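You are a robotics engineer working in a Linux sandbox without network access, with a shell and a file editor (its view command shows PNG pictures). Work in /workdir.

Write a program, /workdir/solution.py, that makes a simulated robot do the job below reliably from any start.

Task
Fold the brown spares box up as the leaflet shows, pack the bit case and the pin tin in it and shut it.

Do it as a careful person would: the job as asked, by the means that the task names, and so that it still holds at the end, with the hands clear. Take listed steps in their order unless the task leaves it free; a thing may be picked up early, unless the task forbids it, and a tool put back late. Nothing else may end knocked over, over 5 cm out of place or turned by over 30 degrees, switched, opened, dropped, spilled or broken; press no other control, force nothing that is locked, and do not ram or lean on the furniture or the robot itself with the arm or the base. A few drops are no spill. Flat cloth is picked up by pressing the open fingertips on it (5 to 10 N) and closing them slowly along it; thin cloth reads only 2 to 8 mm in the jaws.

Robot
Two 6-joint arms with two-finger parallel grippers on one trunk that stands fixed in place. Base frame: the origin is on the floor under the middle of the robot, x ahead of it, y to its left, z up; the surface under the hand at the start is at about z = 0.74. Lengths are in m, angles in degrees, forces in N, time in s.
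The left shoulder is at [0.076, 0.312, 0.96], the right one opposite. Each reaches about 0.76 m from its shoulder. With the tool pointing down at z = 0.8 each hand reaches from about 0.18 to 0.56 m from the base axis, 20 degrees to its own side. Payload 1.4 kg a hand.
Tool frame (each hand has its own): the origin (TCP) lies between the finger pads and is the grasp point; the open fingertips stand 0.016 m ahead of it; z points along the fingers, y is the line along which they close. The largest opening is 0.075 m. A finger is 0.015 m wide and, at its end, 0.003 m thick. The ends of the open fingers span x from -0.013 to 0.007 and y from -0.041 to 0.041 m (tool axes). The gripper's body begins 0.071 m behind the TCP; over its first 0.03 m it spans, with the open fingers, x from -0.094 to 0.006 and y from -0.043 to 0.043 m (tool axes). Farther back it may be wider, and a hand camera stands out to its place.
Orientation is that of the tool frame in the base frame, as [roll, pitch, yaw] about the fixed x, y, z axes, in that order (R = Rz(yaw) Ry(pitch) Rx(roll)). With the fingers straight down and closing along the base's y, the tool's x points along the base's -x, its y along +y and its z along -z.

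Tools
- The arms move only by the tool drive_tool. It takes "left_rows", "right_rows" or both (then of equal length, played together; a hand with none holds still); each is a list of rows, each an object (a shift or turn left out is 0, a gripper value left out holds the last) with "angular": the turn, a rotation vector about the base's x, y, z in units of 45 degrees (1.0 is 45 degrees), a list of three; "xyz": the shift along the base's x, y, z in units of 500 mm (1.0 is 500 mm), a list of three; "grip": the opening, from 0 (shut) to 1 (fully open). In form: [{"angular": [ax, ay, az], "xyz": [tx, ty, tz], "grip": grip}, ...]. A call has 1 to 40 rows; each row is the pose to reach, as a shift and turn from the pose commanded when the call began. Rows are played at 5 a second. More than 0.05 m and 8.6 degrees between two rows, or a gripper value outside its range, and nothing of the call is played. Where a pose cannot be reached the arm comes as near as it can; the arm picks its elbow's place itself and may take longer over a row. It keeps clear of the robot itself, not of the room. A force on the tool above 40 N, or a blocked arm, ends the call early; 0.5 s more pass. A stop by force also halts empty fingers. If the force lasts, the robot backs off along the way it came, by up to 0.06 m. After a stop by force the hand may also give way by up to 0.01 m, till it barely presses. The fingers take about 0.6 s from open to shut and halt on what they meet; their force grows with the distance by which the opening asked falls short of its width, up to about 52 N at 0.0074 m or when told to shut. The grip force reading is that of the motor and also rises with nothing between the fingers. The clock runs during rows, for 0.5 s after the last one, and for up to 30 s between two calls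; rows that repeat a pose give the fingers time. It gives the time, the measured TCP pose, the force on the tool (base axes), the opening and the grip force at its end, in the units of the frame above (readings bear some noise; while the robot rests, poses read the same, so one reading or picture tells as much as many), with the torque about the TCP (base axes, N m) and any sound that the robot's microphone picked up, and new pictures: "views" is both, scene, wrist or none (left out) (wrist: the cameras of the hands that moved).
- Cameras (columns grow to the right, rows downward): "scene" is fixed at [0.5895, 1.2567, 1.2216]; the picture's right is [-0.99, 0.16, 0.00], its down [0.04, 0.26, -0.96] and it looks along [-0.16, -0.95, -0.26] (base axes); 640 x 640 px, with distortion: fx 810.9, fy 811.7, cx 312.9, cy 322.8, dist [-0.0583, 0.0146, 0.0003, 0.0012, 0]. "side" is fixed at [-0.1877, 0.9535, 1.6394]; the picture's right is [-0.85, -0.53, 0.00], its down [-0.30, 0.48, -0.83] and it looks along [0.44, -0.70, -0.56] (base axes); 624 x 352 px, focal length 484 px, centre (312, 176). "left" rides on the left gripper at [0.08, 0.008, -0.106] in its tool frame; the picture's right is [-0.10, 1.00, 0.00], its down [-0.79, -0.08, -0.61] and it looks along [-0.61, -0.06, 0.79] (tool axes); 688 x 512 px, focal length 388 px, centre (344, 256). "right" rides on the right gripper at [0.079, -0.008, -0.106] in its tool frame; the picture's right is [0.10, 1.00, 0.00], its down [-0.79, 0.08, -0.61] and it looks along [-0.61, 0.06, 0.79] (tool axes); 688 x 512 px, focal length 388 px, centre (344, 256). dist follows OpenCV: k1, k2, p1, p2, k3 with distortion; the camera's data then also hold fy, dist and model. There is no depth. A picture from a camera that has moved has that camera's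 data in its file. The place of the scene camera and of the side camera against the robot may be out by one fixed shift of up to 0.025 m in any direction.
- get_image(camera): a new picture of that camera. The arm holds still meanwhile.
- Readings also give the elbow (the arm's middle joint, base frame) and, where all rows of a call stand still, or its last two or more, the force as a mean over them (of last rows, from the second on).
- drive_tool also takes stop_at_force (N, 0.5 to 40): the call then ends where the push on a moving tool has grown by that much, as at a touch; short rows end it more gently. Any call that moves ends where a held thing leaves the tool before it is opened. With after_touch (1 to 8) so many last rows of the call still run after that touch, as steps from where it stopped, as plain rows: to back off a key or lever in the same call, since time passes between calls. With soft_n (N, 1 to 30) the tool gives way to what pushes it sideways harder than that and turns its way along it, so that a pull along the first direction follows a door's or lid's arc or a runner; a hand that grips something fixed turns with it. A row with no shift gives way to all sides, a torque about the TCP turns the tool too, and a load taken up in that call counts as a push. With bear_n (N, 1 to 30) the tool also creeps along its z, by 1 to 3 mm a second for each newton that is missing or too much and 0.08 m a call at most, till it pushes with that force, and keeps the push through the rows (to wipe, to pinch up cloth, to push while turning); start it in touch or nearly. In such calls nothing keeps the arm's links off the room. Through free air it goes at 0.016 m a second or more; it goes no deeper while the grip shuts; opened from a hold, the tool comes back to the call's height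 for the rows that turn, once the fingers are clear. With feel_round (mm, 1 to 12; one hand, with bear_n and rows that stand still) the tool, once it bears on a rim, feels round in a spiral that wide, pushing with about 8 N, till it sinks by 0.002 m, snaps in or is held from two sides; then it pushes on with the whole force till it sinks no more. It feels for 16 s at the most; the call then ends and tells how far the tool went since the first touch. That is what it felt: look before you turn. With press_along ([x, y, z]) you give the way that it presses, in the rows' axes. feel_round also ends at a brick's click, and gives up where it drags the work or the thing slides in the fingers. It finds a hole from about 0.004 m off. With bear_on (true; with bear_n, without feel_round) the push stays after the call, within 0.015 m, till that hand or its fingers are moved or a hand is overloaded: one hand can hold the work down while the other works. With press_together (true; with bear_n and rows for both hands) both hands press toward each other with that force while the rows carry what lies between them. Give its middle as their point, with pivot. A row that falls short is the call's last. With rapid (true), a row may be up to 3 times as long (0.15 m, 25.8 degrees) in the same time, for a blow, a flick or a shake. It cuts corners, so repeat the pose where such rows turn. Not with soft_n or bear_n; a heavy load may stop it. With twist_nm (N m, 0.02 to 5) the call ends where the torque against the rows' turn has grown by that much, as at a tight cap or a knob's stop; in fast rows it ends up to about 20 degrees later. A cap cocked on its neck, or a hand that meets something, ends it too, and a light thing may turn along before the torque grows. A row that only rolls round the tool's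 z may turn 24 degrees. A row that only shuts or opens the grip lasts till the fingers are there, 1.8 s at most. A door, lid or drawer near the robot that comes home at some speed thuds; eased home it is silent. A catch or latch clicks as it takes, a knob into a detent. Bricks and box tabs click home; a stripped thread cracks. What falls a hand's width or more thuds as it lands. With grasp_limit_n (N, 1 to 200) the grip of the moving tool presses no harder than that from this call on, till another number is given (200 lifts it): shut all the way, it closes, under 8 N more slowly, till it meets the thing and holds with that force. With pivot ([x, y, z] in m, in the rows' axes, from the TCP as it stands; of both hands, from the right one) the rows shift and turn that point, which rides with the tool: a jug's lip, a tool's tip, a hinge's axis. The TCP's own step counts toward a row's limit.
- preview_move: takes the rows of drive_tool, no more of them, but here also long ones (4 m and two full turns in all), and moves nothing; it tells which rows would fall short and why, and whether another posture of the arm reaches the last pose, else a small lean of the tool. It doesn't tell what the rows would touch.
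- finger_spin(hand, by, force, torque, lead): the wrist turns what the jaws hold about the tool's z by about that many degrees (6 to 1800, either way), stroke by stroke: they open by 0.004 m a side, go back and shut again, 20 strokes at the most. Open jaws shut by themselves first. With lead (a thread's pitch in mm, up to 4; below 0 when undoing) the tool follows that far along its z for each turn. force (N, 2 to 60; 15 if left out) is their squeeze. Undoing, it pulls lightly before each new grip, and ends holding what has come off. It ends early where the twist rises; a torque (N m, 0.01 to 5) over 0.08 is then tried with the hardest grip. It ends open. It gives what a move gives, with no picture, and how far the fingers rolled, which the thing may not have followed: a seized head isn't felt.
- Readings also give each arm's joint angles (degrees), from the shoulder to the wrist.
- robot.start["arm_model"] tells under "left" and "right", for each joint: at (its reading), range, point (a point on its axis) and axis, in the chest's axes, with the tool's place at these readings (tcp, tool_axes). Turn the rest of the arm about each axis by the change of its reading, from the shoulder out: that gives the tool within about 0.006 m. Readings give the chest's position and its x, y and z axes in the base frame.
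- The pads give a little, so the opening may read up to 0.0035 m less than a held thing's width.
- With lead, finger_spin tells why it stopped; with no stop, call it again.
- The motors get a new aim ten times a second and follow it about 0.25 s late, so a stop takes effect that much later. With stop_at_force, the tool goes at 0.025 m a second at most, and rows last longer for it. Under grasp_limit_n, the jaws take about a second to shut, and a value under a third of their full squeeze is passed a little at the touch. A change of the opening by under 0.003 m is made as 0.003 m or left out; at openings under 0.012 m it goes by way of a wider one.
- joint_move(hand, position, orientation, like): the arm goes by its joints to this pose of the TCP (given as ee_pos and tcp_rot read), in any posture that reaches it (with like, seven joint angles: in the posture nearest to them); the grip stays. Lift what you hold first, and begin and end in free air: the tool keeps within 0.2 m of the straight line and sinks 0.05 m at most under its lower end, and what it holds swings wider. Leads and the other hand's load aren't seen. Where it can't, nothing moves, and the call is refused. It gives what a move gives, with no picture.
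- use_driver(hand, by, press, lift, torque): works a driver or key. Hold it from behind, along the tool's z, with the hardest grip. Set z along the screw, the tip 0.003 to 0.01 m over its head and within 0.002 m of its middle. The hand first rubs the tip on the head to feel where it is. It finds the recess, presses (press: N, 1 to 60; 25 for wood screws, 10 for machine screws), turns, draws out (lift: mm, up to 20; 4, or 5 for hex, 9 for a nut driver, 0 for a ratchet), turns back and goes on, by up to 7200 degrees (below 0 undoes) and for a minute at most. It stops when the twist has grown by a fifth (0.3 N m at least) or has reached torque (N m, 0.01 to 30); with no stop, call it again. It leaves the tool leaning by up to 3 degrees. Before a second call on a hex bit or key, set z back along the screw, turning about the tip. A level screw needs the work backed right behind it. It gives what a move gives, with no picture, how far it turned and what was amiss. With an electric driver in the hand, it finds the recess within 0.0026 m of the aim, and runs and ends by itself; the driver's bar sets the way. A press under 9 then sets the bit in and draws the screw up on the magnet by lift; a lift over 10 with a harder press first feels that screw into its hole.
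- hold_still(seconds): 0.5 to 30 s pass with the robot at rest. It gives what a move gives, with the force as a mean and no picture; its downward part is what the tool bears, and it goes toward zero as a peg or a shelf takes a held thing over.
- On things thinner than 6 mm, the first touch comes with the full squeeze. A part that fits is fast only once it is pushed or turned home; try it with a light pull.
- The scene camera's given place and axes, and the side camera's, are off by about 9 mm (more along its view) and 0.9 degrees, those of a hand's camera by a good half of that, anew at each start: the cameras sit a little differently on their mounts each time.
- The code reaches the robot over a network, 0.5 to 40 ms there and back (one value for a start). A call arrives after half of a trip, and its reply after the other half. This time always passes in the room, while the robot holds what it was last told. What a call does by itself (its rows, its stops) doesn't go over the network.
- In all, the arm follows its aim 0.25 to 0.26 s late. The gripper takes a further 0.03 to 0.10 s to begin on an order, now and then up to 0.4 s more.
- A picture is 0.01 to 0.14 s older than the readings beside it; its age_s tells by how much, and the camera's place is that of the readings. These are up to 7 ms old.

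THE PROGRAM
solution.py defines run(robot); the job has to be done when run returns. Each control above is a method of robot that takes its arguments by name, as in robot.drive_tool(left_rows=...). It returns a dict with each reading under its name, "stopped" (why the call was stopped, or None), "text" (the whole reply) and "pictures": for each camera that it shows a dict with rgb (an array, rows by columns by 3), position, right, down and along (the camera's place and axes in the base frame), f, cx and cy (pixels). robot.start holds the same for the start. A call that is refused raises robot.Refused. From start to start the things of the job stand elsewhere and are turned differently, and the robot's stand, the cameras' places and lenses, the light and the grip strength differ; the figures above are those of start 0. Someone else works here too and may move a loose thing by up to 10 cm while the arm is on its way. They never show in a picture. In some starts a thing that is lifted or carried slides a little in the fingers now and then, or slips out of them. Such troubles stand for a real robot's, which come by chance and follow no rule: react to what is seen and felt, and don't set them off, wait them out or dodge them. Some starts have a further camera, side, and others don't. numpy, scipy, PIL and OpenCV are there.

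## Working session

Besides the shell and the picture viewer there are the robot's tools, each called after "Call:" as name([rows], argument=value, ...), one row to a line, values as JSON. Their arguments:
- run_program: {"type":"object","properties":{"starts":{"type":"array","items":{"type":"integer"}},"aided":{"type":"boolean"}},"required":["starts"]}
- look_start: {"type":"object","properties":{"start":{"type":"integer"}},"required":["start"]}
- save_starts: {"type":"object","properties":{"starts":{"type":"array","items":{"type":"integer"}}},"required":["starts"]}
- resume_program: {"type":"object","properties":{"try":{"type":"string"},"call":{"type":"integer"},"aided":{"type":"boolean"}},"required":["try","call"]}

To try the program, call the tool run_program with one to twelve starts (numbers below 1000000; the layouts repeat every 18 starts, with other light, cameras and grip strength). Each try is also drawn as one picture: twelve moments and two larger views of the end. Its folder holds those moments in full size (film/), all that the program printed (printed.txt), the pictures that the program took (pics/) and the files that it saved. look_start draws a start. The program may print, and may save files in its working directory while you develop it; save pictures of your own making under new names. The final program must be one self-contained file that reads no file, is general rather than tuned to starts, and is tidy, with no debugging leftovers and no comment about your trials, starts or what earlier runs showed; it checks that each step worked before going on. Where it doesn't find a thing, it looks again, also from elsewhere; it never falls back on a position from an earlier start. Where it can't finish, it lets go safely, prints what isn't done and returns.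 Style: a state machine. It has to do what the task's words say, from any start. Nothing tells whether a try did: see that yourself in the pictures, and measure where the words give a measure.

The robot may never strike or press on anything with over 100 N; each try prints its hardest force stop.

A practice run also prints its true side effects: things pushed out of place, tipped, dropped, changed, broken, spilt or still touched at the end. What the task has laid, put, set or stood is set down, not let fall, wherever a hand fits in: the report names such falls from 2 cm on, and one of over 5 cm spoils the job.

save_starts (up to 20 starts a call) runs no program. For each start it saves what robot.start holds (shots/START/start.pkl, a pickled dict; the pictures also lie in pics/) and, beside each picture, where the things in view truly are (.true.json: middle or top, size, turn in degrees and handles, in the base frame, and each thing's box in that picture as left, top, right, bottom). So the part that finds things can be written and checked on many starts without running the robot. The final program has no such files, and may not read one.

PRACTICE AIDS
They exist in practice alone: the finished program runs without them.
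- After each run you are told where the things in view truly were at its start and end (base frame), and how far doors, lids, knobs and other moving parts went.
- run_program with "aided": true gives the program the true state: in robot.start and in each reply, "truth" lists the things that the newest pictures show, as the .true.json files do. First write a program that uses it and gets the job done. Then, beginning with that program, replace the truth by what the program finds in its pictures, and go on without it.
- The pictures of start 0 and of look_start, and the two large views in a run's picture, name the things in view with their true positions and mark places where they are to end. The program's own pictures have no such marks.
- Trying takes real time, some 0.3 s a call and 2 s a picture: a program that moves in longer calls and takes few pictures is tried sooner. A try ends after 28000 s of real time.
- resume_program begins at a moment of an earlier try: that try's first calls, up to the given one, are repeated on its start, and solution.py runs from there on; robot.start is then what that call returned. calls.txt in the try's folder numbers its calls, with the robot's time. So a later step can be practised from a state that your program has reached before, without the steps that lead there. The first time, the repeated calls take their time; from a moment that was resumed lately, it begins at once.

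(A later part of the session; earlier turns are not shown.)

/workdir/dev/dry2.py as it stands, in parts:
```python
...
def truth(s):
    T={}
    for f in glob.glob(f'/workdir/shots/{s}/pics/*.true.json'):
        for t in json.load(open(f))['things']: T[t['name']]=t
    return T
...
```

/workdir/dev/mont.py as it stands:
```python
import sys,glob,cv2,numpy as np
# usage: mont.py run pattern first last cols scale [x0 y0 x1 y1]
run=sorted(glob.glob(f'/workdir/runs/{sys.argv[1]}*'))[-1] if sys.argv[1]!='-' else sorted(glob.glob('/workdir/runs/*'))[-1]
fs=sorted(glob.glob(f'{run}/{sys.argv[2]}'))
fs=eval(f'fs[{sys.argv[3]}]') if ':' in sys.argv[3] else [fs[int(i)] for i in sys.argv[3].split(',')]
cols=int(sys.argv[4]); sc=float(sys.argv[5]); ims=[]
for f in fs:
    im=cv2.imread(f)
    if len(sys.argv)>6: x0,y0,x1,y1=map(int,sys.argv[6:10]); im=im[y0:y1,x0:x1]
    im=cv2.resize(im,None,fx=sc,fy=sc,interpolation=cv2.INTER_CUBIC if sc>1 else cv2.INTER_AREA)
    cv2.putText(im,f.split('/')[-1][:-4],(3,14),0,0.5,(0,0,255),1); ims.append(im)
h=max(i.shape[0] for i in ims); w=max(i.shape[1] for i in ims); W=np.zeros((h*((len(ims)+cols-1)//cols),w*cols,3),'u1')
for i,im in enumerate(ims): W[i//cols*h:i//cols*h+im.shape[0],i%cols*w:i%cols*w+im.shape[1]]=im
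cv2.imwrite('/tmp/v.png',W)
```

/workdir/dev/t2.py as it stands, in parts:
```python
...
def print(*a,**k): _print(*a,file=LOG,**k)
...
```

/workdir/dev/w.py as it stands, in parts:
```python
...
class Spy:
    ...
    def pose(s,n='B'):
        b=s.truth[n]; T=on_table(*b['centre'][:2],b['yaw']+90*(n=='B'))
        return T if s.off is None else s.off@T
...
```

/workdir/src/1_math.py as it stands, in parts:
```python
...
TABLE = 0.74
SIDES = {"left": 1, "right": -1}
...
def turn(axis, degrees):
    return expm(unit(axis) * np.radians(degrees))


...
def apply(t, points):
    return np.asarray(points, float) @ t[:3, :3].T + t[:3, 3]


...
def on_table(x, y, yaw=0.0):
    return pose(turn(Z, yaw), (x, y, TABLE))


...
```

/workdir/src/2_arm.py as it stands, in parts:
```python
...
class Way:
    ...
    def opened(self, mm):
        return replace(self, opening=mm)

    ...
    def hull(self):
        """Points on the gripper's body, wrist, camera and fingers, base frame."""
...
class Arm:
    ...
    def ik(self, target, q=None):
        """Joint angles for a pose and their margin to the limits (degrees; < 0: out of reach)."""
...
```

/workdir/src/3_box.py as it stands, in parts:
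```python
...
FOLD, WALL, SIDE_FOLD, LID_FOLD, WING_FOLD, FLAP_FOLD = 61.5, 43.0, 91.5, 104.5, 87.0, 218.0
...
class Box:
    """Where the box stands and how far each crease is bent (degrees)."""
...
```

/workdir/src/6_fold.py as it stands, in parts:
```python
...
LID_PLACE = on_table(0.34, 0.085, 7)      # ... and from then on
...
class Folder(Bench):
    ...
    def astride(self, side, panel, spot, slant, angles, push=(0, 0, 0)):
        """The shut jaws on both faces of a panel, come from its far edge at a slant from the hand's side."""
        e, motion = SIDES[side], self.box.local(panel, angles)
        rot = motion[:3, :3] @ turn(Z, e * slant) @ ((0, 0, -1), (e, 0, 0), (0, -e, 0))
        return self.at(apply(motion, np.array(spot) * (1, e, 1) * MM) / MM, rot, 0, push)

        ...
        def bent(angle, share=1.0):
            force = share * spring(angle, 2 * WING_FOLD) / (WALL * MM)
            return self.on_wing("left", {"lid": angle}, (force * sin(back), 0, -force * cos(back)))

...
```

```bash
cd /workdir; cat src/7_pack.py src/8_job.py; cat dev/go.sh dev/mk.sh dev/w.py dev/cfg.py dev/t2.py dev/split.py
```

```text
# ---------------------------------------------------------------- packing

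SLOTS = {"bit case": -35, "pin tin": 37}                  # v of each item's place in the box
HOMES = {"left": (0.35, 0.34), "right": (0.35, -0.11)}    # where each hand has things best in reach
PACKING_LEANS = (15, 7, 22, 29)                           # those that keep the hand off lid and front
HOVER, LOW, HIGH = 70, 14, 53                             # heights of looking, carrying and passing the walls, mm


def raised(where, mm):
    return pose(p=Z * mm * MM) @ where


def holding(where, lean):
    """The open jaws across an item."""
    return touch(where, (0, 0, 3.5 + 7 * sin(lean)), hand(0, lean), WIDE - 3)


class Packer(Bench):
    """The moves that fetch the items, park them and put them in the box. A plan is
    the hand to use, its waypoints from hovering over the item on, and the skill to use them."""

    def packed(self, name):
        if name not in self.items:
            return False
        u, v, _ = apply(inv(self.box.pose), item_solid(name, self.items[name])).T / MM
        v = v * np.sign(SLOTS[name])
        return self.latched and -54 < u.min() and u.max() < 58 and -8 < v.min() and v.max() < 81

    def in_the_way(self, name, zone):
        return name in self.items and (footprint([item_solid(name, self.items[name])]) & zone).any()

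    def hands_for(self, name):
        return sorted(SIDES, key=lambda side: np.linalg.norm(self.items[name][:2, 3] - self.rig[side].points[0, :2]))

    def clear(self, name, poses, height):
        """Whether the item can pass through these poses at this height (mm)."""
        solids = self.box.solids() + [item_solid(other, self.items[other]) for other in self.items if other != name]
        blocked = footprint([solid for solid in solids if solid[:, 2].max() > TABLE + (height - 4) * MM])
        blocked = (distance_to(blocked) < 0.008) | (self.room < 0.008)
        blocked &= distance_to(footprint([item_solid(name, poses[0])])) > 0.008
        swept = [item_solid(name, blend(a, b, s)) for a, b in zip(poses, poses[1:]) for s in np.linspace(0, 1, 12)]
        return not (footprint(swept) & blocked).any()

    def grips(self, side, where, leans, avoid):
        """An item's poses, either way round, and the leans in which this hand can take it."""
        for lean, flip in product(leans, (0, 180)):
            way = holding(where @ pose(turn(Z, flip)), lean)
            if self.fits(side, [way, way.up(HOVER)], avoid):
                yield where @ pose(turn(Z, flip)), lean

    def plan_packing(self, name):
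        avoid = self.obstacles(name)
        for side in self.hands_for(name):
            slot, over, beside = (self.box.pose @ pose(p=np.array(spot) * MM) for spot in
                                  ((0, SLOTS[name], CARD), (-8, SLOTS[name], HIGH), (10, SIDES[side] * 155, 0)))
            for where, lean in self.grips(side, self.items[name], PACKING_LEANS, avoid):
                if np.abs(apply(inv(self.box.pose), where[:3, 3])[:2]).max() < SIDE_FOLD * MM:
                    route = [raised(where, HIGH)]
                else:
                    height = LOW if self.clear(name, [where, beside], LOW) else HIGH
                    route = [raised(where, height), raised(beside, height), raised(beside, HIGH)]
                ways = [holding(stop, lean) for stop in (*route, over, raised(slot, 32), slot)]
                narrow = [way.opened(ITEMS[name][1]) for way in ways]
                if self.fits(side, narrow[:-2], avoid) and self.fits(side, narrow[-3:]):
                    return side, [holding(where, lean).up(HOVER), holding(where, lean), *ways], self.carry
        return self.plan_parking(name, footprint([]))

    def plan_parking(self, name, zone):
        """Take the item as near to a hand's home as can be, outside the zone: carried, or else towed."""
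        avoid, start = self.obstacles(name), self.items[name]
        others = [item_solid(other, self.items[other]) for other in self.items if other != name]
        space = np.min([distance_to(footprint(self.box.solids() + others)), distance_to(zone) + 0.02, self.room], 0)
        for side in self.hands_for(name):
            spots = np.array(list(product(np.arange(0.23, 0.58, 0.02), np.arange(-0.45, 0.55, 0.02))))
            spots = spots[(look_up(space, spots) > 0.065) & (SIDES[side] * (spots[:, 1] - self.box.pose[1, 3]) > 0)]
            spots = sorted(spots, key=lambda spot: np.linalg.norm(spot - HOMES[side]))
            for where, lean in self.grips(side, start, (15, 5, 27, 38), avoid):
                for spot, turned in product(spots[:25], (0, 40, -40, 80, -80)):
                    end = on_table(*spot, self.rig[side].facing(spot) + turned)
                    ways = [holding(where, lean).up(HOVER)] + [holding(stop, lean) for stop in
                                                               (where, raised(where, LOW), raised(end, LOW), end)]
                    if (self.fits(side, [holding(end, 15).up(HOVER), holding(end, 15)], avoid)
                            and self.clear(name, [where, end], LOW) and self.fits(side, ways[2:], avoid)):
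                        return side, ways, self.carry
            ends = (on_table(*spot, yaw_of(start)) for spot in spots if np.linalg.norm(spot - start[:2, 3]) > 0.03)
            ends = islice((end for end in ends if self.clear(name, [start, end], 0)), 25)
            for end in sorted(ends, key=lambda end: not any(self.grips(side, end, PACKING_LEANS[:2], avoid))):
                facing = self.rig[side].facing(start[:3, 3])
                for lean, turned, aside in product((20, 32, 42), (0, 60, -60), (0, 35, -35)):
                    rot = hand(facing + turned, lean, facing + aside)
                    a, b = (touch(pose(p=stop[:3, 3]), (0, 0, ITEMS[name][2] + 2), rot) for stop in (start, end))
                    ways = [a.up(HOVER).opened(WIDE), a, b, b.up(HOVER).opened(WIDE)]
                    if self.fits(side, [a]) and self.fits(side, ways, avoid):
                        return side, ways, self.tow
        raise Trouble(f"no way to take the {name}")

    def sight(self, name, side):
        """Note the item from where the hand is, or forget it if it isn't there."""
        if self.note_item(name, [self.rig.view(side)]) > 16:
            self.items.pop(name)
            raise Trouble(f"the {name} is not where it was")

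    def move(self, name, plan):
        """Hover over the item until a picture from there bears the plan out, and follow that."""
        side, ways, _ = plan()
        for _ in range(4):
            hover = ways[0]
            self.park(OTHER[side])
            self.travel({side: hover})
            self.sight(name, side)
            side, ways, skill = plan()
            distance, angle = gap(hover.pose, ways[0].pose)
            if distance < 0.012 and angle < 12:
                skill(name, side, ways)
                return self.sight(name, side)
        raise Trouble(f"no steady view of the {name}")

    def carry(self, name, side, ways):
        width, arm = ITEMS[name][1], self.rig[side]
        self.play({side: ways[:2]}, 0.12)
        self.play({side: [ways[1].opened(width - 16)]}, hold=0.8, grasp_limit_n=30)
        held = arm.opening
        try:
            for way in ways[2:]:
                if abs(arm.opening - width) > 6:
                    raise Trouble(f"the {name} is not in the jaws")
                self.play({side: [way.opened(width - 16)]}, 0.1 if way is ways[-1] else 0.14, carrying=True)
        except Trouble:
            self.items.pop(name)
            if arm.opening > width - 6:
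                self.set_down(side)
            raise
        loose = ways[-1].opened(held + 10)
        self.play({side: [loose, loose, loose.up(25), loose.up(HOVER).opened(held + 20)]}, grasp_limit_n=FULL_GRIP)

    def set_down(self, side):
        """Lower what the hand holds until it rests on something."""
        self.rig.relax(side)
        way = self.rig[side].way
        way = way.opened(way.opening - 16).up(min(0, (TABLE + 0.021 - way.pose[2, 3]) / MM))
        self.play({side: [way]}, 0.03, carrying=True, stop_at_force=8)

    def tow(self, name, side, ways):
        _, a, b, away = ways
        self.haul({side: (a, b)}, 8)
        self.play({side: [away]}, 0.12)

    def find(self, name):
        """Look for an item: over the whole table, then from close by at each part of it."""
        if self.note_item(name, self.survey()) < 30:
            return
        for side, spot in product(SIDES, product((0.3, 0.58), (0.12, 0.36))):
            target = np.array(spot) * (1, SIDES[side])
            way = viewpoint(target, self.rig[side].facing(target), 0.5 * target[0] - 0.05, 0.36)
            if self.fits(side, [way], self.obstacles()):
                self.park(OTHER[side])
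                self.travel({side: way})
                if self.note_item(name, [self.rig.view(side)]) < 30:
                    return


# ---------------------------------------------------------------- the state machine

WORK_ROOM = np.array([(0.2, 0.3), (0.5, 0.35), (0.56, 0.27), (0.48, -0.07), (0.39, -0.115), (0.26, -0.085)])   # for the hands


@dataclass
class State:
    """A step of the job: whether it is done, how to do it, and the angles it is to leave."""
    name: str
    done: bool
    action: Callable
    angles: dict = field(default_factory=dict)
    tries: int = 4


def stages(where, goal):
    """The poses by way of which the box goes to the goal: a long turn is made there, in parts."""
    turned = wrap(yaw_of(goal) - yaw_of(where))
    if abs(turned) < 50:
        return [goal]
    parts = int(abs(turned) / 55) + 1
    return [on_table(*goal[:2, 3], yaw_of(where) + turned * i / parts)
            for i in range(int(gap(where, goal)[0] < 0.025), parts + 1)]


class Job(Folder, Packer):
    failed = False   # whether the last state ran into trouble

    def swept(self, poses):
        """The table map's cells that the box needs to pass through these poses."""
        return distance_to(footprint([solid for a, b in zip(poses, poses[1:]) for s in np.linspace(0, 1, 12)
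                                      for solid in self.box.at(blend(a, b, s)).solids()])) < 0.012

    def placing(self, folding):
        """The states that bring the box to its place and keep the items out of its and the hands' way."""
        goal = LID_PLACE if self.latched else TRAY_PLACE
        distance, angle = gap(self.box.pose, goal)
        slack = 0.4 if self.failed else 1 if folding else 2
        placed = distance < 0.014 * slack and angle < 4 * slack
        poses = [self.box.pose] + ([self.box.pose] if placed else stages(self.box.pose, goal))
        room = footprint([WORK_ROOM] if folding else [])
        for name in ITEMS:
            yield State(f"move the {name} out of the way",
                        self.packed(name) or not self.in_the_way(name, self.swept(poses[:2]) | room & placed),
                        partial(self.move, name, partial(self.plan_parking, name, self.swept(poses) | room)), tries=8)
        yield State("put the box in place", placed, self.slide if self.latched else partial(self.drag, poses[1]), tries=14)

    def states(self):
        """All states in the leaflet's order."""
        yield State("find the blank", self.calibrated, self.calibrate, tries=3)
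        if not self.calibrated:
            return
        box, lid = self.box, {name: self.box[name] for name in ("back", "lid")}
        shut = box["back"] + box["lid"] > 170
        if not shut:
            for name in ITEMS:
                yield State(f"find the {name}", name in self.items, partial(self.find, name), tries=8)
            yield from self.placing(box["flap"] < 45)
        if not self.latched:
            for side in SIDES:
                name = side + " side"
                yield State(f"lift the {name}", box[name] > 9, partial(self.lift_side, side), {name: 18}, 7)
                yield State(f"fold the {name} up", box[name] > 55, partial(self.fold_side, side), {name: 77})
            for side in SIDES:
                ends = [end for end in ("back", "front") if box[f"{side} {end} ear"] < 65]
                yield State(f"fold the {side} ears in", not ends and box[side + " side"] > 69,
                            partial(self.fold_ears, side, ends),
                            {side + " side": 78, side + " front ear": 88, side + " back ear": 88})
            yield State("fold the front up", box["front"] > 30, self.raise_front, {"front": 45})
        yield State("roll the front over until its tabs click", self.latched, self.roll_front,
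                    {"front": 88, "top": 85, "inner": 95, "left side": 88, "right side": 88})
        yield State("fold the back up", box["back"] > 32, self.raise_back, {"back": 44, "lid": 1})
        yield State("crease the lid", box["lid"] > 20, self.crease_lid, {**lid, "lid": 31})
        wings = min(box["left wing"], box["right wing"])
        yield State("fold the wings in", wings > 60, self.fold_wings, {**lid, "left wing": 78, "right wing": 78})
        yield State("set the wings square", wings > 85, self.square_wings, {**lid, "left wing": 93, "right wing": 93})
        yield State("fold the flap in", box["flap"] > 45, self.fold_flap, {**lid, "flap": 61})
        for name in ITEMS:
            yield State(f"pack the {name}", shut or self.packed(name),
                        partial(self.move, name, partial(self.plan_packing, name)), tries=8)
        yield State("shut the lid", shut, self.shut, {**swing(180), "flap": 87})

    def back_off(self, side):
        """Stop pushing, let go and draw the hand away."""
        self.rig.relax(side)
        arm = self.rig[side]
        way = arm.way.opened(min(WIDE, arm.opening + 16))
        self.play({side: [way]}, hold=0.6, grasp_limit_n=FULL_GRIP)
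        homeward = way.moved(pose(p=turn(Z, arm.facing(way.pose[:3, 3])) @ X * -0.03))
        for path in ([way.back(35), way.back(35).up(40)], [way.back(35)], [way.up(50)], [homeward.up(35)]):
            if way.pose[2, 3] < TABLE + 0.22 and self.fits(side, path, leeway=0):
                return self.play({side: path}, 0.08)

    def attempt(self, action, *arguments):
        """Run an action. Gives whether it went through; if not, the hands are left free."""
        try:
            action(*arguments)
            return True
        except Trouble as trouble:
            print("  trouble:", trouble)
        for side in SIDES:
            with suppress(Trouble):
                self.back_off(side)
        return False

    def run(self):
        tries = Counter()
        while state := next((state for state in self.states() if not state.done), None):
            tries[state.name] += 1
            if tries[state.name] > state.tries:
                break
            print(state.name)
            self.failed = not self.attempt(state.action)
            if self.calibrated and not any(self.attempt(self.look, state.angles) for _ in range(2)):
                break
        self.attempt(self.park, *SIDES)
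        undone = [state.name for state in self.states() if not state.done]
        print("Not done: " + "; ".join(undone) if undone else "The box is folded, packed and shut.")


def run(robot):
    Job(robot).run()
# usage: go.sh STOP MAXT [run state-call]
cd /workdir; R=None; [ -n "$3" ] && R="'$(ls -d /workdir/runs/$3*|tail -1)/state$4.pkl'"
echo "VERBOSE=${V:-True}; STOP='$1'; MAXT=$2; RESUME=$R" > dev/cfg.py; sh dev/mk.sh dev/w.py dev/cfg.py dev/t2.py $X
cd /workdir; cat src/[1-9]_*.py "$@" > solution.py

# ======== dev wrapper
import pickle, os, time
np.set_printoptions(linewidth=200,suppress=True,precision=1)
class Spy:
    NAMES={'front':'front wall','top':'wall top','inner':'inner wall','back':'back wall','flap':'lid flap','left wing':'left lid wing','right wing':'right lid wing'}
    def __init__(s,robot): s.r=robot; s.n=0; s.truth={}; s.start=robot.start; s.Refused=robot.Refused; s.t=0; s.off=None; s.seen={}; s.tr(robot.start)
    def tr(s,o):
        s.t=o.get('t',s.t)
        for t in o.get('truth') or []: s.truth[t['name'].replace('brown spares box','B')]=t
    def __getattr__(s,k):
        f=getattr(s.r,k)
        def g(**a):
            o=f(**a); s.n+=1; s.tr(o); s.last=o
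            if k=='drive_tool':
                extra=[l for l in o['text'].split('\n') if not l.startswith(('t:','left_','right_','chest','head p','left joints allow','right joints allow','stops so far','stopped in'))]
                if extra or o['stopped']: print(f'  #{s.n} >>',o['stopped'],extra)
            return o
        return g
    def ang(s,n): return s.truth.get('B '+s.NAMES.get(n,n),{}).get('now',0)
    def pose(s,n='B'):
        b=s.truth[n]; T=on_table(*b['centre'][:2],b['yaw']+90*(n=='B'))
        return T if s.off is None else s.off@T
    def changes(s):
        o=' '.join(''.join(w[0] for w in k[2:].split())+'=%.0f'%t['now'] for k,t in sorted(s.truth.items()) if 'now' in t and abs(t['now']-s.seen.get(k,0))>=1.5)
        s.seen.update({k:t['now'] for k,t in s.truth.items() if 'now' in t and abs(t['now']-s.seen.get(k,0))>=1.5}); return o
    def boxerr(s,B):
        if 'B' not in s.truth: return ''
        d=inv(B)@s.pose(); return 'box[%.0f %.0f %.0f]'%(*(d[:2,3]*1000),yaw_of(d))+(' t%s'%s.truth['B']['tilt'] if s.truth['B']['tilt'] else '')
def short(n): return ''.join(w[0] for w in n.split()) if ' ' in n else n
def spy_on(job,spy):
    rig=job.rig; play0=Rig.play; keep=[]
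    def play(paths,*a,**k):
        try: return play0(rig,paths,*a,**k)
        finally:
            if job.box is not None and job.calibrated:
                o=[]
                for h in paths:
                    A=rig[h]; T=inv(job.box.pose)@A.tool
                    if T[2,3]<.17 and (VERBOSE or A.way.push.any()): o.append(f"{h[0]} {apply(T,A.way.point)*1000} F{np.round(job.box.pose[:3,:3].T@spy.last[h+'_force']).astype(int)} w{A.opening:.1f}/{spy.last[h+'_gripper_force']:.0f}")
                c=spy.changes()
                if o or c: print(f'  #{spy.n}',*o,c,spy.boxerr(job.box.pose))
    job.play=rig.play=play
    def view(side):
        v=Rig.view(rig,side); p=spy.last['pictures'][side]
        pickle.dump(dict(pic={k:p[k] for k in('rgb','f','cx','cy')},eye=v.eye,q=v.q,side=side,truth=spy.truth,off=spy.off,box=job.box and (job.box.pose,job.box.angles)),open(f'view{spy.n:03d}.pkl','wb')); return v
    rig.view=view
    def look(expected=None,*a,**k):
        spy.looks=spy.__dict__.get("looks",0)+1
        r=type(job).look(job,expected,*a,**k); b=job.box
        print(f'  #{spy.n} t={spy.t:.0f} saw {b.pose[:2,3]*1000} {yaw_of(b.pose):.1f}',spy.boxerr(b.pose),' '.join(f'{short(n)}={b[n]:.0f}/{spy.ang(n):.0f}' for n in expected or ()),spy.changes()); return r
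    job.look=look
def save(job,spy):
    d={k:v for k,v in job.__dict__.items() if k not in('rig','play','look','box','states','attempt')}
    arms={h:{**a.__dict__,'way':a.way.__dict__} for h,a in job.rig.arms.items()}
    pickle.dump(dict(d=d,arms=arms,box=job.box and job.box.__dict__,clicks=job.rig.clicks,spy={k:getattr(spy,k) for k in('n','truth','off','seen')}),open(f'state{spy.n}.pkl','wb'))
def load(job,spy,f):
    S=pickle.load(open(f,'rb')); job.__dict__.update(S['d']); job.rig.clicks=S.get('clicks',0); job.box=Box(**S['box']); spy.__dict__.update(S['spy'])
    for h,a in S['arms'].items(): job.rig[h].__dict__.update(a); job.rig[h].way=Way(**a['way']); job.rig[h].adrift=False
VERBOSE=True; STOP=''; MAXT=1; RESUME='/workdir/runs/075_start12/state267.pkl'
_print=print; LOG=open('log.txt','w',buffering=1)
def print(*a,**k): _print(*a,file=LOG,**k)
class Stop(Exception): pass
_refine=refine
def refine(*a,**k):
    r=_refine(*a,**k)
    if 'free' not in k: print('   refine',r[1],round(r[2],2))
    return r
_ls=least_squares
def least_squares(*a,**k):
    r=_ls(*a,**k); n=len(r.fun)-27; print('cal rms',r.fun[:n].std().round(2),n//6,np.degrees(r.x[9:15]),np.degrees(r.x[21:])); return r
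def run(robot):
    spy=Spy(robot)
    if RESUME: spy.start=pickle.load(open('/workdir/shots/1/start.pkl','rb'))
    job=Job(spy); spy_on(job,spy); t0=time.time()
    if RESUME: load(job,spy,RESUME)
    def states():
        if job.calibrated and spy.off is None and 'B' in spy.truth: spy.off=job.box.pose@inv(spy.pose()); print('off',(job.box.pose-inv(spy.off)@job.box.pose)[:2,3]*1000,round(yaw_of(spy.off),1))
        if job.calibrated: save(job,spy)
        for st in Job.states(job):
            if not st.done and spy.__dict__.get('shown')!=spy.n:
                spy.shown=spy.n
                print(f'== #{spy.n} t={spy.t:.0f} real={time.time()-t0:.0f}',*[f'{short(n)} {w[:2,3]*1000}'+(f' err{(inv(spy.pose(n))@w)[:2,3]*1000} {(yaw_of(inv(spy.pose(n))@w)+90)%180-90:.0f}' if n in spy.truth else '') for n,w in job.items.items()])
                if STOP and re.search(STOP,st.name): raise Stop()
                again=spy.__dict__.get('prev')==st.name and not st.name.startswith(('put','move','pack')); spy.prev=st.name
                spy.troubles=spy.__dict__.get('troubles',0)+again
                if spy.troubles>=MAXT: raise Stop()
            yield st
    job.states=states
    def attempt(action,*a):
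        ok=Job.attempt(job,action,*a); spy.troubles=getattr(spy,'troubles',0)+(not ok) if 'troubles' in spy.__dict__ else int(not ok)
        if spy.troubles>=MAXT: raise Stop()
        return ok
    job.attempt=attempt
    try: job.run()
    except Stop: pass
    _print('calls',spy.n,'real',round(time.time()-t0),'troubles',spy.__dict__.get('troubles'),open('log.txt').read().split('\n')[-2][:200])
_spy_on=spy_on
def spy_on(job,spy):
    _spy_on(job,spy); p0=job.play
    def play(paths,*a,**k):
        n=max(map(len,paths.values()))
        import sys
        if sys._getframe(1).f_code.co_name!=SPLIT or n<3: return p0(paths,*a,**k)
        P={h:[x for u,v in zip(p,p[1:]) for x in (u.toward(v,.5),v)] for h,p in paths.items()}
        for i in range(2*n-2):
            p0({h:p[i:i+1] for h,p in P.items()},*a[:2],**{**k,'hold':0})
            if i in SHOTS: spy.get_image(camera='left')
        raise Stop()
    job.play=job.rig.play=play
SPLIT='square_wings'; SHOTS=(0,1,2,3,5,7)
```

```bash
cd /workdir; diff dev/6_fold_forks.py src/6_fold.py; cat /tmp/a.py; cat /tmp/o.py; cat dev/dry2.py
```

```text
2a3,7
> TRAY_PLACE = on_table(0.384, 0.075)       # where the box stands while its sides and front are folded up, ...
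> ROLL_PLACE = on_table(0.395, 0.075)       # ... while the front is rolled over, ...
> LID_PLACE = on_table(0.34, 0.085, 7)      # ... and from then on
> 
> 
5c10
<     back = np.interp(angle, (75, 132, 145, 155, 165, 180), (44, 76, 82.5, 86, 88, 89))
---
>     back = np.interp(angle, (73, 132, 145, 155, 165, 180), (40, 75, 82, 86, 88, 89))
46a52,58
>     def shift(self, side, way, goal):
>         """Slide the box to the goal with the hand that grips it. Gives the hand's new waypoint."""
>         way = way.moved(goal @ inv(self.box.pose))
>         self.play({side: [way.pressing(1)]}, 0.06, 15, 0.4)
>         self.box = self.box.at(goal)
>         return way
> 
224,225c236,237
<         upright = self.on_side("right", 15, 88, 3)
<         self.play({"right": [way.opened(0).pressing(12) for way in (wall, upright)]}, 0.05, 20)
---
>         wall = self.shift("right", wall.opened(0), ROLL_PLACE)
>         self.play({"right": [way.pressing(12) for way in (wall, self.on_side("right", 15, 88, 3).opened(0))]}, 0.05, 20)
271c283
<         """Take the box by its double front wall. Gives the hand's waypoint."""
---
>         """Take the box by its double front wall and slide it to its place. Gives the hand's waypoint."""
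277c289
<         return way.opened(0)
---
>         return self.shift(side, way.opened(0), LID_PLACE)
279,280c291
<     def slide(self, goal):
<         """Slide the box to the goal by its front wall."""
---
>     def slide(self):
282,284c293
<         way = self.grab_front(side).pressing(1)
<         self.play({side: [way, way.moved(goal @ inv(self.box.pose))]}, 0.06, 15, 0.4)
<         self.box = self.box.at(goal)
---
>         self.grab_front(side)
324c333
<         front, tilt = self.grab_front(), self.tipping((-63, 0, 0), Y, -25)
---
>         front, tilt = self.grab_front(), pose(p=X * 0.012) @ self.tipping((-63, 0, 0), Y, -25)
357a367,379
>     def square_wings(self):
>         """Push both wings inward and squeeze them against the lid, so that they will pass inside the sides."""
>         def jaws(side, v, before, behind, newtons):
>             return self.astride(side, "lid", (LID_FOLD + 70, v, (before - behind) / 2), 38, None,
>                                 (0, -SIDES[side] * newtons, 0)).opened(before + behind)
> 
>         inward = ((130, 27, 8, 0), (88, 27, 8, 1.5), (80, 25, 2, 3), (68, 22, 0, 3.5), (54, 13, 0, 2))
>         outward = ((54, 25, 0, 0), (54, 42, 0, 0), (54, 50, 7, 0), (130, 50, 7, 0))
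>         self.approach({side: jaws(side, *inward[0]) for side in SIDES})
>         self.play({side: [jaws(side, *step) for step in inward] for side in SIDES}, 0.04, hold=3)
>         self.play({side: [jaws(side, *step) for step in outward] for side in SIDES}, 0.06)
>         self.lift(*SIDES, by=30)
> 
359c381
<         """Twist the flap in, giving with the lid so that the hand stays in reach."""
---
>         """Tilt the box until the flap is in reach, and twist that in, giving with the lid."""
367,368c389,391
<         self.play({"right": [self.grab_front(lean=45).pressing(10)]})
<         first = flap(self.box["flap"]).opened(50)
---
>         front, tilt = self.grab_front(lean=45), self.tipping((-63, 0, 0), Y, -12)
>         self.play({"right": [front.moved(tilt).pressing(3)]})
>         first = flap(self.box["flap"]).moved(tilt).opened(50)
372c395,396
<         self.play({"left": [flap(a) for a in np.linspace(self.box["flap"], 112, 13)]}, hold=4)
---
>         angles = np.linspace(self.box["flap"] + 18, 112, 11)
>         self.play({"left": [flap(a) for a in angles], "right": [front.pressing(10)]}, hold=4)
378,394d401
<     def fork(self, side, angle, out, share=1.0, away=0.0):
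<         """One finger behind the lid, which has swung so far, and the other `out` mm outside its wing."""
<         e = SIDES[side]
<         depth = np.interp(angle, (75, 118), (-2, 16))
<         drop = min(33, (depth + np.interp(angle, (118, 130), (0, 2))) / -cos(max(angle, 91))) if angle > 118 else 33
<         spot, normal = self.box.on("lid", (LID_FOLD + 66, e * (WING_FOLD + out), depth - away), swing(angle))
<         push = share * (normal * 0.012 * max(0, angle - 75) - Y * e * 2 * np.clip(1 - out / 3, 0, 1))
<         opening = np.hypot(30, drop)
<         return self.at(spot, turn(X, -e * bearing((30, drop))) @ hand(0, 5), opening, push,
<                        (np.interp(angle, (75, 125), (6, 3)), e * opening / 2, 0))
< 
<     def on_lid(self, side, angle, newtons):
<         """The inner finger on the lid's outside."""
<         e = SIDES[side]
<         spot, normal = self.box.on("lid", (LID_FOLD + 75, e * 56, 0), swing(angle))
<         return self.at(spot, turn(X, -e * 30) @ hand(0, 5), 60, normal * newtons, (6, -e * 30, 0))
< 
412,431c419,422
<         """Swing the lid down with its wings squeezed in, bend the flap in behind the front and press it home."""
<         self.travel({"right": self.at((-52, -52, 110), hand(15, 30, 85))})
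<         self.press_top()
<         self.lift("right", by=50)
<         rest = self.box["back"] + self.box["lid"]
<         first = {side: self.fork(side, rest, 13, 0, 16 + 55 * cos(rest)) for side in SIDES}
<         self.approach({side: self.outside(side, way, 25) for side, way in first.items()})
<         self.play({side: [way] for side, way in first.items()}, 0.15)
<         angles = [a for a in (80, 90, 100, 110, 118, 124, 130, 136, 144, 152) if a > rest]
<         self.play({side: [self.fork(side, a, np.interp(a, (100, 120), (11, 0))) for a in angles] for side in SIDES},
<                   0.05, hold=0.4)
< 
<         self.play({side: [self.on_lid(side, 151, 0.7)] for side in SIDES}, 0.04)
<         self.play({"left": [self.on_lid("left", 151, 1.5)], "right": [self.on_lid("right", 149, 0).up(40)]}, 0.08)
<         self.look(swing(151), ["right"])
<         above = self.ridge(149, 62, away=12)
<         self.play({"right": [above.up(10), above]}, 0.12)
<         self.play({"right": [self.ridge(149, 62)]}, 0.04)
<         self.play({"left": [self.on_lid("left", 149, 0).up(30), self.backstop(12).up(60), self.backstop(12)]}, 0.12)
<         self.play({"left": [self.backstop()]}, 0.04)
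---
>         """Hold the box down by a corner and swing the lid over; then back it from behind,
>         bend the flap in behind the front and press it home."""
>         def swinging(angle, away=0.0):
>             return self.ridge(angle, 62, away=away, wide=(72, 0), newtons=0.02 * (angle - rest))
432a424,436
>         rest = self.box["back"] + self.box["lid"]
>         first = swinging(rest, 16 + 45 * cos(rest))
>         corner = self.at((-58, 78, 47), hand(-80, 48, -86), 4, at=(6, 0, 0))
>         self.approach({"left": corner.up(60), "right": first.back(70)})
>         self.play({"left": [corner.up(8)], "right": [first]})
>         self.play({"left": [corner.up(1), corner.pressing(15)]}, 0.05)
>         self.play({"right": [swinging(angle) for angle in np.linspace(rest, 138, 9)]}, 0.06, hold=0.4)
>         if self.reached("right")[0] > 18:
>             raise Trouble("the lid has stuck")
>         self.play({"left": [corner, corner.up(5).back(50)], "right": [swinging(138), swinging(142)]})
>         self.play({"left": [self.beside("left", 150, 120), self.backstop(14).up(70), self.backstop(14)],
>                    "right": [swinging(149)]}, 0.12)
>         self.play({"left": [self.backstop()], "right": [self.ridge(149, 62, newtons=1)]}, 0.04)
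import sys; sys.argv=['x','q']
exec(open('/workdir/dev/dry2.py').read())
r=R(); r.start=pickle.load(open('/workdir/shots/12/start.pkl','rb')); J=Job(r)
ang={'front':90,'top':80,'inner':100,'flap':62}
for s in SIDES: ang.update({s+' side':89,s+' front ear':90,s+' back ear':90,s+' wing':92})
def dense(box,names=None):
    P=[]
    for n,f in box.frames().items():
        if names and n not in names: continue
        o=np.array(PANELS[n][3],np.float32); g=np.array(list(product(np.arange(o[:,0].min(),o[:,0].max(),3),np.arange(o[:,1].min(),o[:,1].max(),3))))
        g=[p for p in g if cv2.pointPolygonTest(o,tuple(map(float,p)),False)>=0]; P+= [apply(f,both_faces(g)),apply(f,RIMS[n][0])]
    return cKDTree(np.vstack(P))
def fine(w):
    P=list(product(np.linspace(-94,6,21),np.linspace(-43,43,18),(-71,-101)))
    for b in np.linspace(0,87,30):
        t=3+min(.38*b,25); P+=[(x,e*(w.opening/2+y),16-b) for e in(1,-1) for y in(0,t/2,t) for x in np.linspace(-9-min(.7*b,45),5,9)]
    return np.vstack([apply(w.pose,np.array(P)*MM),w.hull()])
def deck(w):
    p=w.hull(); return np.maximum(p[:,0]-PLATFORM[0],p[:,2]-PLATFORM[1]).min()*1e3
if __name__=='__main__':
  for where in (on_table(.335,.085,7),on_table(.323,.084,5)):
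    J.box=Box(where).bent(ang); LID=['lid','flap','left wing','right wing']
    trees={a:dense(J.box.bent(swing(a)),LID) for a in (130,140,149)}
    for hd,ln,tw in product((-15,-40,-65),(32,42),(-85,-105,-125)):
        c=J.at((-55,79,47),hand(hd,ln,tw)); print(hd,ln,tw,'m',round(J.rig['left'].ik(c.pose)[1]),'deck',round(deck(c)),[round(t.query(fine(c))[0].min()*1e3) for t in trees.values()],round(cKDTree(c.hull()).query(J.ridge(149,62,wide=(70,0)).hull())[0].min()*1e3))
    for l in(-17,-8,0,8):
        w=J.ridge(73,62,away=18,wide=(70,l)); print(l,[round(J.rig['right'].ik(x.pose)[1]) for x in (w,w.back(30),w.back(60))])
import sys; A=sys.argv[1:]; __name__='x'; exec(open('/tmp/a.py').read())
run=glob.glob(f'/workdir/runs/{A[0]}*')[0]; S=pickle.load(open(f'{run}/state{A[1]}.pkl','rb'))
for h,a in S['arms'].items(): J.rig[h].__dict__.update(a)
box=Box(**S['box']); ims=[]
for n in A[2:]:
    d=json.load(open(f'{run}/pics/{n}.json')); d=d.get('camera',d) if isinstance(d.get('camera'),dict) else d
    rgb=cv2.imread(f'{run}/pics/{n}.png')[...,::-1]; pic={**d,'rgb':rgb}; arm=J.rig[n.split('_')[1]]
    v=View(pic,arm,arm.read_joints(camera_pose(pic)@inv(arm.mount))); im=rgb[...,::-1].copy()
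    for p in v.project(box.edges()[0]): cv2.circle(im,tuple(int(x) for x in p),1,(255,0,255),-1)
    T=arm.fk(v.q+arm.offsets)
    for p in v.project(Way(T,35).hull()[124:]): cv2.circle(im,tuple(int(x) for x in p),2,(0,255,0),-1)
    ims.append(im)
cv2.imwrite('/tmp/v.png',np.hstack(ims))
# kinematic dry run of the whole machine on a saved start
import sys,glob,json,pickle,time
exec(''.join(open(f).read() for f in sorted(glob.glob('/workdir/src/[1-9]_*.py'))))
np.set_printoptions(linewidth=200,suppress=True,precision=1)
def truth(s):
    T={}
    for f in glob.glob(f'/workdir/shots/{s}/pics/*.true.json'):
        for t in json.load(open(f))['things']: T[t['name']]=t
    return T
class R: pass
def dry(s,verbose=True,shift=None):
    r=R(); r.start=pickle.load(open(f'/workdir/shots/{s}/start.pkl','rb')); J=Job(r); T=truth(s)
    b=T['brown spares box']; J.box=Box(on_table(*b['centre'][:2],b['yaw']+90)); J.calibrated=True
    for n in ITEMS: J.items[n]=on_table(*T[n]['centre'][:2],T[n]['yaw']) if n in T else on_table(.45,.4)
    e=T.get('box leaflet',dict(centre=(.6,-.55),yaw=-90)); E=on_table(*e['centre'][:2],e['yaw']+90)
    x,y=MAP_FROM[:,None,None]+np.indices(MAP_SHAPE)*CELL
    J.room=distance_to(footprint([apply(E,np.array(list(product((-.1,.3),(-.21,.21),(0,)))))])|(x>max(.65,max(w[0,3] for w in J.items.values())+.06)))
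    easel=cKDTree(apply(E,np.array([(-.1+.58*z+d,y,z) for z in np.arange(0,.27,.01) for y in np.arange(-.21,.211,.01) for d in (0,.03,.06)])))
    for h in SIDES: J.rig[h].way=parked(h); J.rig[h].aim=J.rig[h].ik(parked(h).pose)[0]
    st={}; zone=[]; clock=[0]
    def low(k,v):
        if v<st.get(k,(9e9,))[0]: st[k]=(v,st['n'])
    def play(paths,speed=.1,spin=35,hold=.2,**k):
        st['n']=st.get('n',0)+1; rows=J.rig.rows(paths,speed,spin); n=len(next(iter(rows.values()))); clock[0]+=n/5+hold+.5
        for i in range(n):
            for h in paths:
                A=J.rig[h]; w=rows[h][i]; q,m=A.ik(w.pose,A.aim); A.way=w; A.aim=q if m>-60 else A.aim; low(h[0]+'m',m)
            if i%2 and i<n-1: continue
            P={h:J.rig[h].way.hull() for h in SIDES}
            low('gap',cKDTree(P['left']).query(P['right'])[0].min()*1e3)
            for h in paths:
                p=P[h]; low('easel',easel.query(p)[0].min()*1e3); lo=p[p[:,2]<PLATFORM[1]]
                if len(lo): low('deck',(lo[:,0].min()-PLATFORM[0])*1e3)
                low('z',(p[:124,2].min()-TABLE)*1e3); low('wall',(0.65-p[:,0].max())*1e3)
                if st.get('fold'): zone.append(apply(inv(J.box.pose),p[p[:,2]<TABLE+.026]))
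                if st.get('travel'): low('air',st['travel'].query(p)[0].min()*1e3)
        J.rig.clicks+=any(w.opening==14 and w.push[2]==-3 for p in paths.values() for w in p)
    J.play=J.rig.play=play
    def travel(ways):
        rt={h:J.route(h,w) for h,w in ways.items()}; st['vias']=st.get('vias',0)+sum(len(x)-2 for x in rt.values())
        play({h:x[:1] for h,x in rt.items()},.2,hold=-.5); st['n']-=1; st['travel']=J.obstacles(); play({h:x[1:] for h,x in rt.items()},.2); st['travel']=None
    J.travel=J.approach=travel
    def look(exp=None,sides=SIDES):
        J.box=J.box.bent(exp or {}); travel({h:next(J.lookouts(h)) for h in sides})
    J.reached=lambda h:np.zeros(3); J.look=look; J.sight=lambda *a:0
    J.grip=lambda h,*a:play({h:[J.rig[h].way.opened(0)]},hold=.6)
    def carry(name,h,ways):
        play({h:ways[:2]+[w.opened(45) for w in ways[2:]]+[ways[-1].up(70)]}); J.items[name]=ways[-1].pose@inv(ways[1].pose)@J.items[name]; J.items[name][2,3]=TABLE; st['did']='carry %s %s %.0f'%(h,J.items[name][:2,3]*1000,yaw_of(J.items[name]))
    def tow(name,h,ways):
        play({h:ways}); J.items[name]=ways[2].pose@inv(ways[1].pose)@J.items[name]; st['did']='tow %s %s'%(h,J.items[name][:2,3]*1000)
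    J.carry,J.tow=carry,tow
    for h in SIDES: J.rig[h].opening=69
    tries=Counter()
    while state:=next((x for x in J.states() if not x.done),None):
        tries[state.name]+=1; st.clear(); t0=time.time(); st['fold']=not state.name.startswith(('move','pack','put','shut'))
        if tries[state.name]>4: print('STUCK',state.name); break
        try: state.action(); look(state.angles)
        except Trouble as t: print(s,state.name,'TROUBLE',t); break
        if shift is not None and state.name.startswith('put'): J.box=J.box.at(J.box.pose@shift)
        bad=min(st.get('lm',(99,))[0],st.get('rm',(99,))[0])<1 or st['gap'][0]<15 or st['easel'][0]<15 or st.get('deck',(9,))[0]<0 or st.get('air',(9,))[0]<6
        if verbose or bad or 'did' in st: print(s,'!!'*int(bad),state.name[:24],st.get('did',''),' '.join('%s=%.0f#%d'%(k,*v) for k,v in sorted(st.items()) if isinstance(v,tuple) and v[0]<{'lm':12,'rm':12}.get(k,30)),'vias',st['vias'],'t%.0f cpu%.1f'%(clock[0],time.time()-t0))
    return np.vstack(zone+[np.zeros((1,3))])*1e3
if __name__=='__main__':
    for s in sys.argv[2:]:
        z=dry(int(s),sys.argv[1]=='v')
        if sys.argv[1]=='v': print(cv2.approxPolyDP(cv2.convexHull(z[:,:2].astype('f4')),6,True)[:,0].round().tolist())
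```

```bash
cd /workdir; cat runs/080_start12/log.txt | cut -c1-170; ls runs/080_start12/pics; python3 dev/mont.py - 'pics/*left.png' -6: 3 0.6
```

```text
== #267 t=542 real=0 bc [ 455.8 -153.1] err[ 2.4 -1.5] -2 pt [345.6 370.2] err[-1.4  1.6] -0
put the box in place
  #268 r [-57.3 -50.1  84.8] F[0 0 1] w35.1/0 l=33 box[-2 -1 1]
  #270 r [-58.1 -49.7  25.7] F[-1  0  0] w35.1/0  box[-2 -1 1]
  #271 r [-58.8 -49.5  24.9] F[-1  0  0] w9.0/35  box[-1 0 1]
  #272 r [-42.4 -52.6  24.4] F[-1  0  1] w9.0/35  box[12 -1 2]
  #273 r [-56.6 -49.9  24.9] F[-1  0  0] w34.7/0 wt=76 box[-1 1 0]
  #274 r [-57.3 -50.   94.1] F[0 0 0] w34.7/0  box[-1 1 0]
   refine 318 0.91
  #277 t=555 saw [341.2  85.7] 6.8 box[-2 1 1]  
== #277 t=555 real=21 bc [ 458.  -151.8] err[ 1.  -3.6] -3 pt [345.6 370.2] err[-1.4  1.6] -0
set the wings square
  #278 l [104.  132.3 100.3] F[-2 -1  1] w35.5/0 r [ 105.3 -131.9   96. ] F[ 6  1 -1] w34.7/0  box[-2 1 1]
  #280 l [106.1 105.5 102.2] F[1 0 0] w35.5/0 r [ 106.6 -103.5  103.6] F[4 0 1] w34.7/0  box[-2 1 1]
  #282 l [106.4  84.8 102.6] F[-2  1  0] w35.5/0 r [108.3 -82.4 103.8] F[-2 -2  0] w34.7/1 bw=48 l=36 box[-14 -1 -2]
  #284 l [103.7  73.2 102. ] F[-1  0  0] w31.2/0 r [106.2 -72.6 102.6] F[ 1 -1  0] w30.8/0  box[-19 3 3]
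  #286 l [103.3  66.  102.9] F[2 0 1] w27.3/0 r [104.6 -63.3 105. ] F[-4 -2  0] w26.5/0  box[-21 7 4]
  #288 l [104.8  58.5 104.4] F[1 1 0] w24.2/0 r [103.2 -56.7 106.8] F[1 0 0] w23.8/0  box[-22 12 5]
  #289 l [104.8  52.1 104.5] F[0 0 0] w21.5/0 r [104.2 -49.3 110. ] F[-2 -1  0] w23.8/0  box[-24 15 6]
  #291 l [106.7  46.4 103.7] F[-1  0  0] w17.2/0 r [104.2 -46.2 103.6] F[-4 -2 -1] w17.5/0  box[-25 16 6]
  #292 l [109.   42.9 102. ] F[-3  1  0] w13.3/0 r [113.4 -38.6 111.2] F[-3 -1 -1] w12.5/0  box[-25 16 6]
315_right.json
315_right.png
317_right.json
317_right.png
324_left.json
324_left.png
325_right.json
325_right.png
327_left.json
327_left.png
329_left.json
329_left.png
331_left.json
331_left.png
333_left.json
333_left.png
335_left.json
335_left.png
338_left.json
338_left.png
341_left.json
341_left.png
```

View /tmp/v.png

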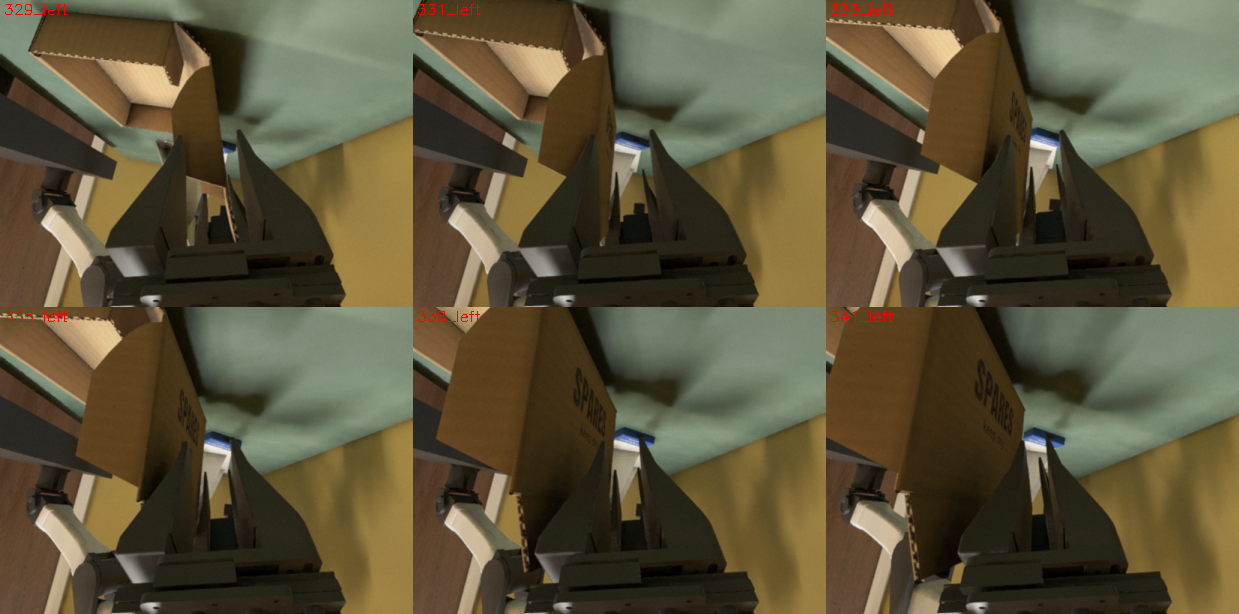

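```bash
cd /workdir; cat > /tmp/b.py <<'E'
__name__='x'; exec(open('/tmp/a.py').read())
T=truth(12); e=T['box leaflet']; E=on_table(*e['centre'][:2],e['yaw']+90)
easel=cKDTree(apply(E,np.array([(-.1+.58*z+d,y,z) for z in np.arange(0,.27,.01) for y in np.arange(-.21,.211,.01) for d in (0,.03,.06)])))
J.box=Box(LID_PLACE).bent({**ang,'back':40,'lid':33,'flap':0,'left wing':78,'right wing':78})
for flip in (0,180):
 for sl in (38,48,55,65,75):
  o=[]
  for side in SIDES:
    for v in (125,90,56):
      w=J.astride(side,'lid',(LID_FOLD+76,v,8),sl,None).opened(32)
      w=replace(w,pose=w.pose@pose(turn(Z,flip)))
      q,m=J.rig[side].ik(w.pose); p=w.hull()
      o.append('%s%d m%.0f z%.0f e%.0f'%(side[0],v,m,(p[:,2].min()-TABLE)*1e3,easel.query(p)[0].min()*1e3))
  print(flip,sl,' | '.join(o),np.degrees(q))
E
python3 /tmp/b.py
```

```text
0 38 l125 m19 z94 e412 | l90 m22 z94 e377 | l56 m26 z94 e343 | r125 m7 z94 e23 | r90 m6 z94 e55 | r56 m-90 z94 e87 [ 30.7  77.7  11.6  87.9  49.  -59.4]
0 48 l125 m20 z93 e428 | l90 m26 z93 e394 | l56 m31 z93 e360 | r125 m18 z93 e6 | r90 m21 z93 e32 | r56 m24 z93 e66 [ 28.   62.1  46.3  64.2  40.2 -57.9]
0 55 l125 m20 z82 e429 | l90 m28 z82 e394 | l56 m31 z82 e360 | r125 m25 z82 e7 | r90 m31 z82 e19 | r56 m32 z82 e52 [ 26.3  57.5  58.3  52.6  34.  -55.6]
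0 65 l125 m17 z59 e430 | l90 m23 z59 e395 | l56 m22 z59 e361 | r125 m22 z59 e9 | r90 m22 z59 e13 | r56 m24 z59 e39 [ 24.1  53.2  72.7  34.   25.5 -49.2]
0 75 l125 m8 z36 e431 | l90 m13 z36 e396 | l56 m12 z36 e362 | r125 m13 z36 e14 | r90 m14 z36 e14 | r56 m16 z36 e34 [ 22.4  50.7  86.8   6.   17.9 -34.6]
180 38 l125 m22 z92 e424 | l90 m26 z92 e389 | l56 m20 z92 e355 | r125 m17 z92 e23 | r90 m11 z92 e55 | r56 m6 z92 e87 [ 24.   60.5  57.4  65.1  49.  111.8]
180 48 l125 m23 z79 e430 | l90 m29 z79 e396 | l56 m23 z79 e362 | r125 m-43 z79 e6 | r90 m11 z79 e32 | r56 m5 z79 e66 [ 22.2  58.2  68.3  52.9  39.8 113.1]
180 55 l125 m23 z64 e431 | l90 m31 z64 e396 | l56 m24 z64 e362 | r125 m-48 z64 e7 | r90 m10 z64 e19 | r56 m3 z64 e52 [ 21.3  57.4  74.9  43.5  33.4 115.5]
180 65 l125 m21 z43 e431 | l90 m24 z43 e396 | l56 m23 z43 e363 | r125 m-53 z43 e9 | r90 m5 z43 e13 | r56 m-5 z43 e39 [ 20.5  57.1  84.1  26.   24.5 122.7]
180 75 l125 m15 z24 e432 | l90 m15 z24 e397 | l56 m13 z24 e363 | r125 m10 z24 e14 | r90 m-8 z24 e14 | r56 m-22 z24 e34 [ 20.4  58.   94.6  -3.9  16.8 139.9]
```

```bash
cd /workdir; cat runs/077_start12/log.txt | cut -c1-170 | head -20; sed -n '/def fold_wings/,/def square_wings/p' src/6_fold.py | head -3; grep -n "wings" -A14 runs/075_start12/log.txt | cut -c1-170 | tail -32
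```

```text
== #267 t=542 real=0 bc [ 455.8 -153.1] err[ 2.4 -1.5] -2 pt [345.6 370.2] err[-1.4  1.6] -0
set the wings square
  #268 l [104.3 132.4  99.3] F[0 0 0] w35.1/0 r [ 106.9 -129.5  101.6] F[-2  0  0] w35.5/0 l=33 box[-2 -1 1]
  #270 l [107.2  59.3  99.3] F[-1  2  1] w14.8/2 r [109.6 -58.3 101.3] F[ 0 -2  0] w14.8/2 bw=37 llw=151 l=37 lf=-3 rlw=160 box[-3 -8 1]
  #271 l [103.  131.2 101.1] F[-1 -1  0] w39.8/0 r [ 103.1 -130.7   97.1] F[2 0 0] w37.4/0 llw=87 l=34 rlw=90 box[-2 -19 1]
  #272 l [101.8 132.1 129.7] F[0 0 0] w39.8/0 r [ 104.9 -130.9  128. ] F[0 0 0] w37.4/0  box[-2 -19 1]
   refine 338 1.0
  #275 t=556 saw [326.5  65.3] 6.3 box[-1 0 0] back=39/38 lid=33/34 lw=93/87 rw=94/90 
== #275 t=556 real=22 bc [ 456.8 -151.3] err[ 2.2 -3.5] -1 pt [345.6 370.2] err[-1.4  1.6] -0
put the box in place
  #276 r [-57.4 -50.   84.8] F[1 0 1] w34.7/0  box[-1 0 0]
  #278 r [-58.2 -51.6  26.5] F[0 0 0] w34.7/0  box[-1 0 0]
  #279 r [-58.9 -52.9  24.2] F[-1 -1  1] w9.0/36  box[-2 -1 0]
  #280 r [-48.6 -33.6  24.2] F[-1 -1  1] w9.0/35  box[10 18 0]
  #281 r [-58.  -49.7  25.8] F[-1  0 -1] w34.7/0 wt=76 box[-1 0 -1]
  #282 r [-59.3 -49.2  95.5] F[0 0 0] w34.7/0  box[-1 0 -1]
   refine 314 0.96
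  #285 t=570 saw [335.8  84.9] 6.1 box[-2 0 0]  
== #285 t=570 real=39 bc [ 456.7 -151.7] err[ 2.2 -3.1] -2 pt [345.6 370.2] err[-1.4  1.6] -0
fold the flap in
    def fold_wings(self):
        """Take both wings, tilt the box by them into reach, and twist each in while the other steadies the lid."""
        def wing(side, angle):
82:fold the wings in
83-  #254 bw=42 llw=-0 l=32 box[-5 3 1] t17
84-  #256 bw=44 llw=135 l=30 lf=-14 rlw=2 box[-7 -2 2] t17
85-  #257 llw=61 lf=-1 box[-5 -0 1] t17
86-  #259 llw=65 lf=-16 rlw=135 box[-6 7 -2] t16
87-  #260 lf=-5 rlw=81 box[-6 8 -2] t16
88-  #261 bw=40 llw=86 l=34 box[-3 6 -1] t1
89-  #262 rlw=78 box[-2 4 -1] t1
90-  #263 llw=78 box[-2 4 -1]
91-   refine 302 0.99
92-  #267 t=542 saw [325.9  84.5] 5.6 box[0 -0 -0] back=40/40 lid=35/34 lw=77/78 rw=79/78 
93-== #267 t=542 real=607 bc [ 455.8 -153.1] err[ 2.4 -1.5] -2 pt [345.6 370.2] err[-1.4  1.6] -0
94-fold the flap in
95-  #272 r [-59.8 -53.5  22.1] F[ 0  0 10] w8.6/36  box[-2 0 1]
96-  #275 lf=1 box[-2 0 1]
```

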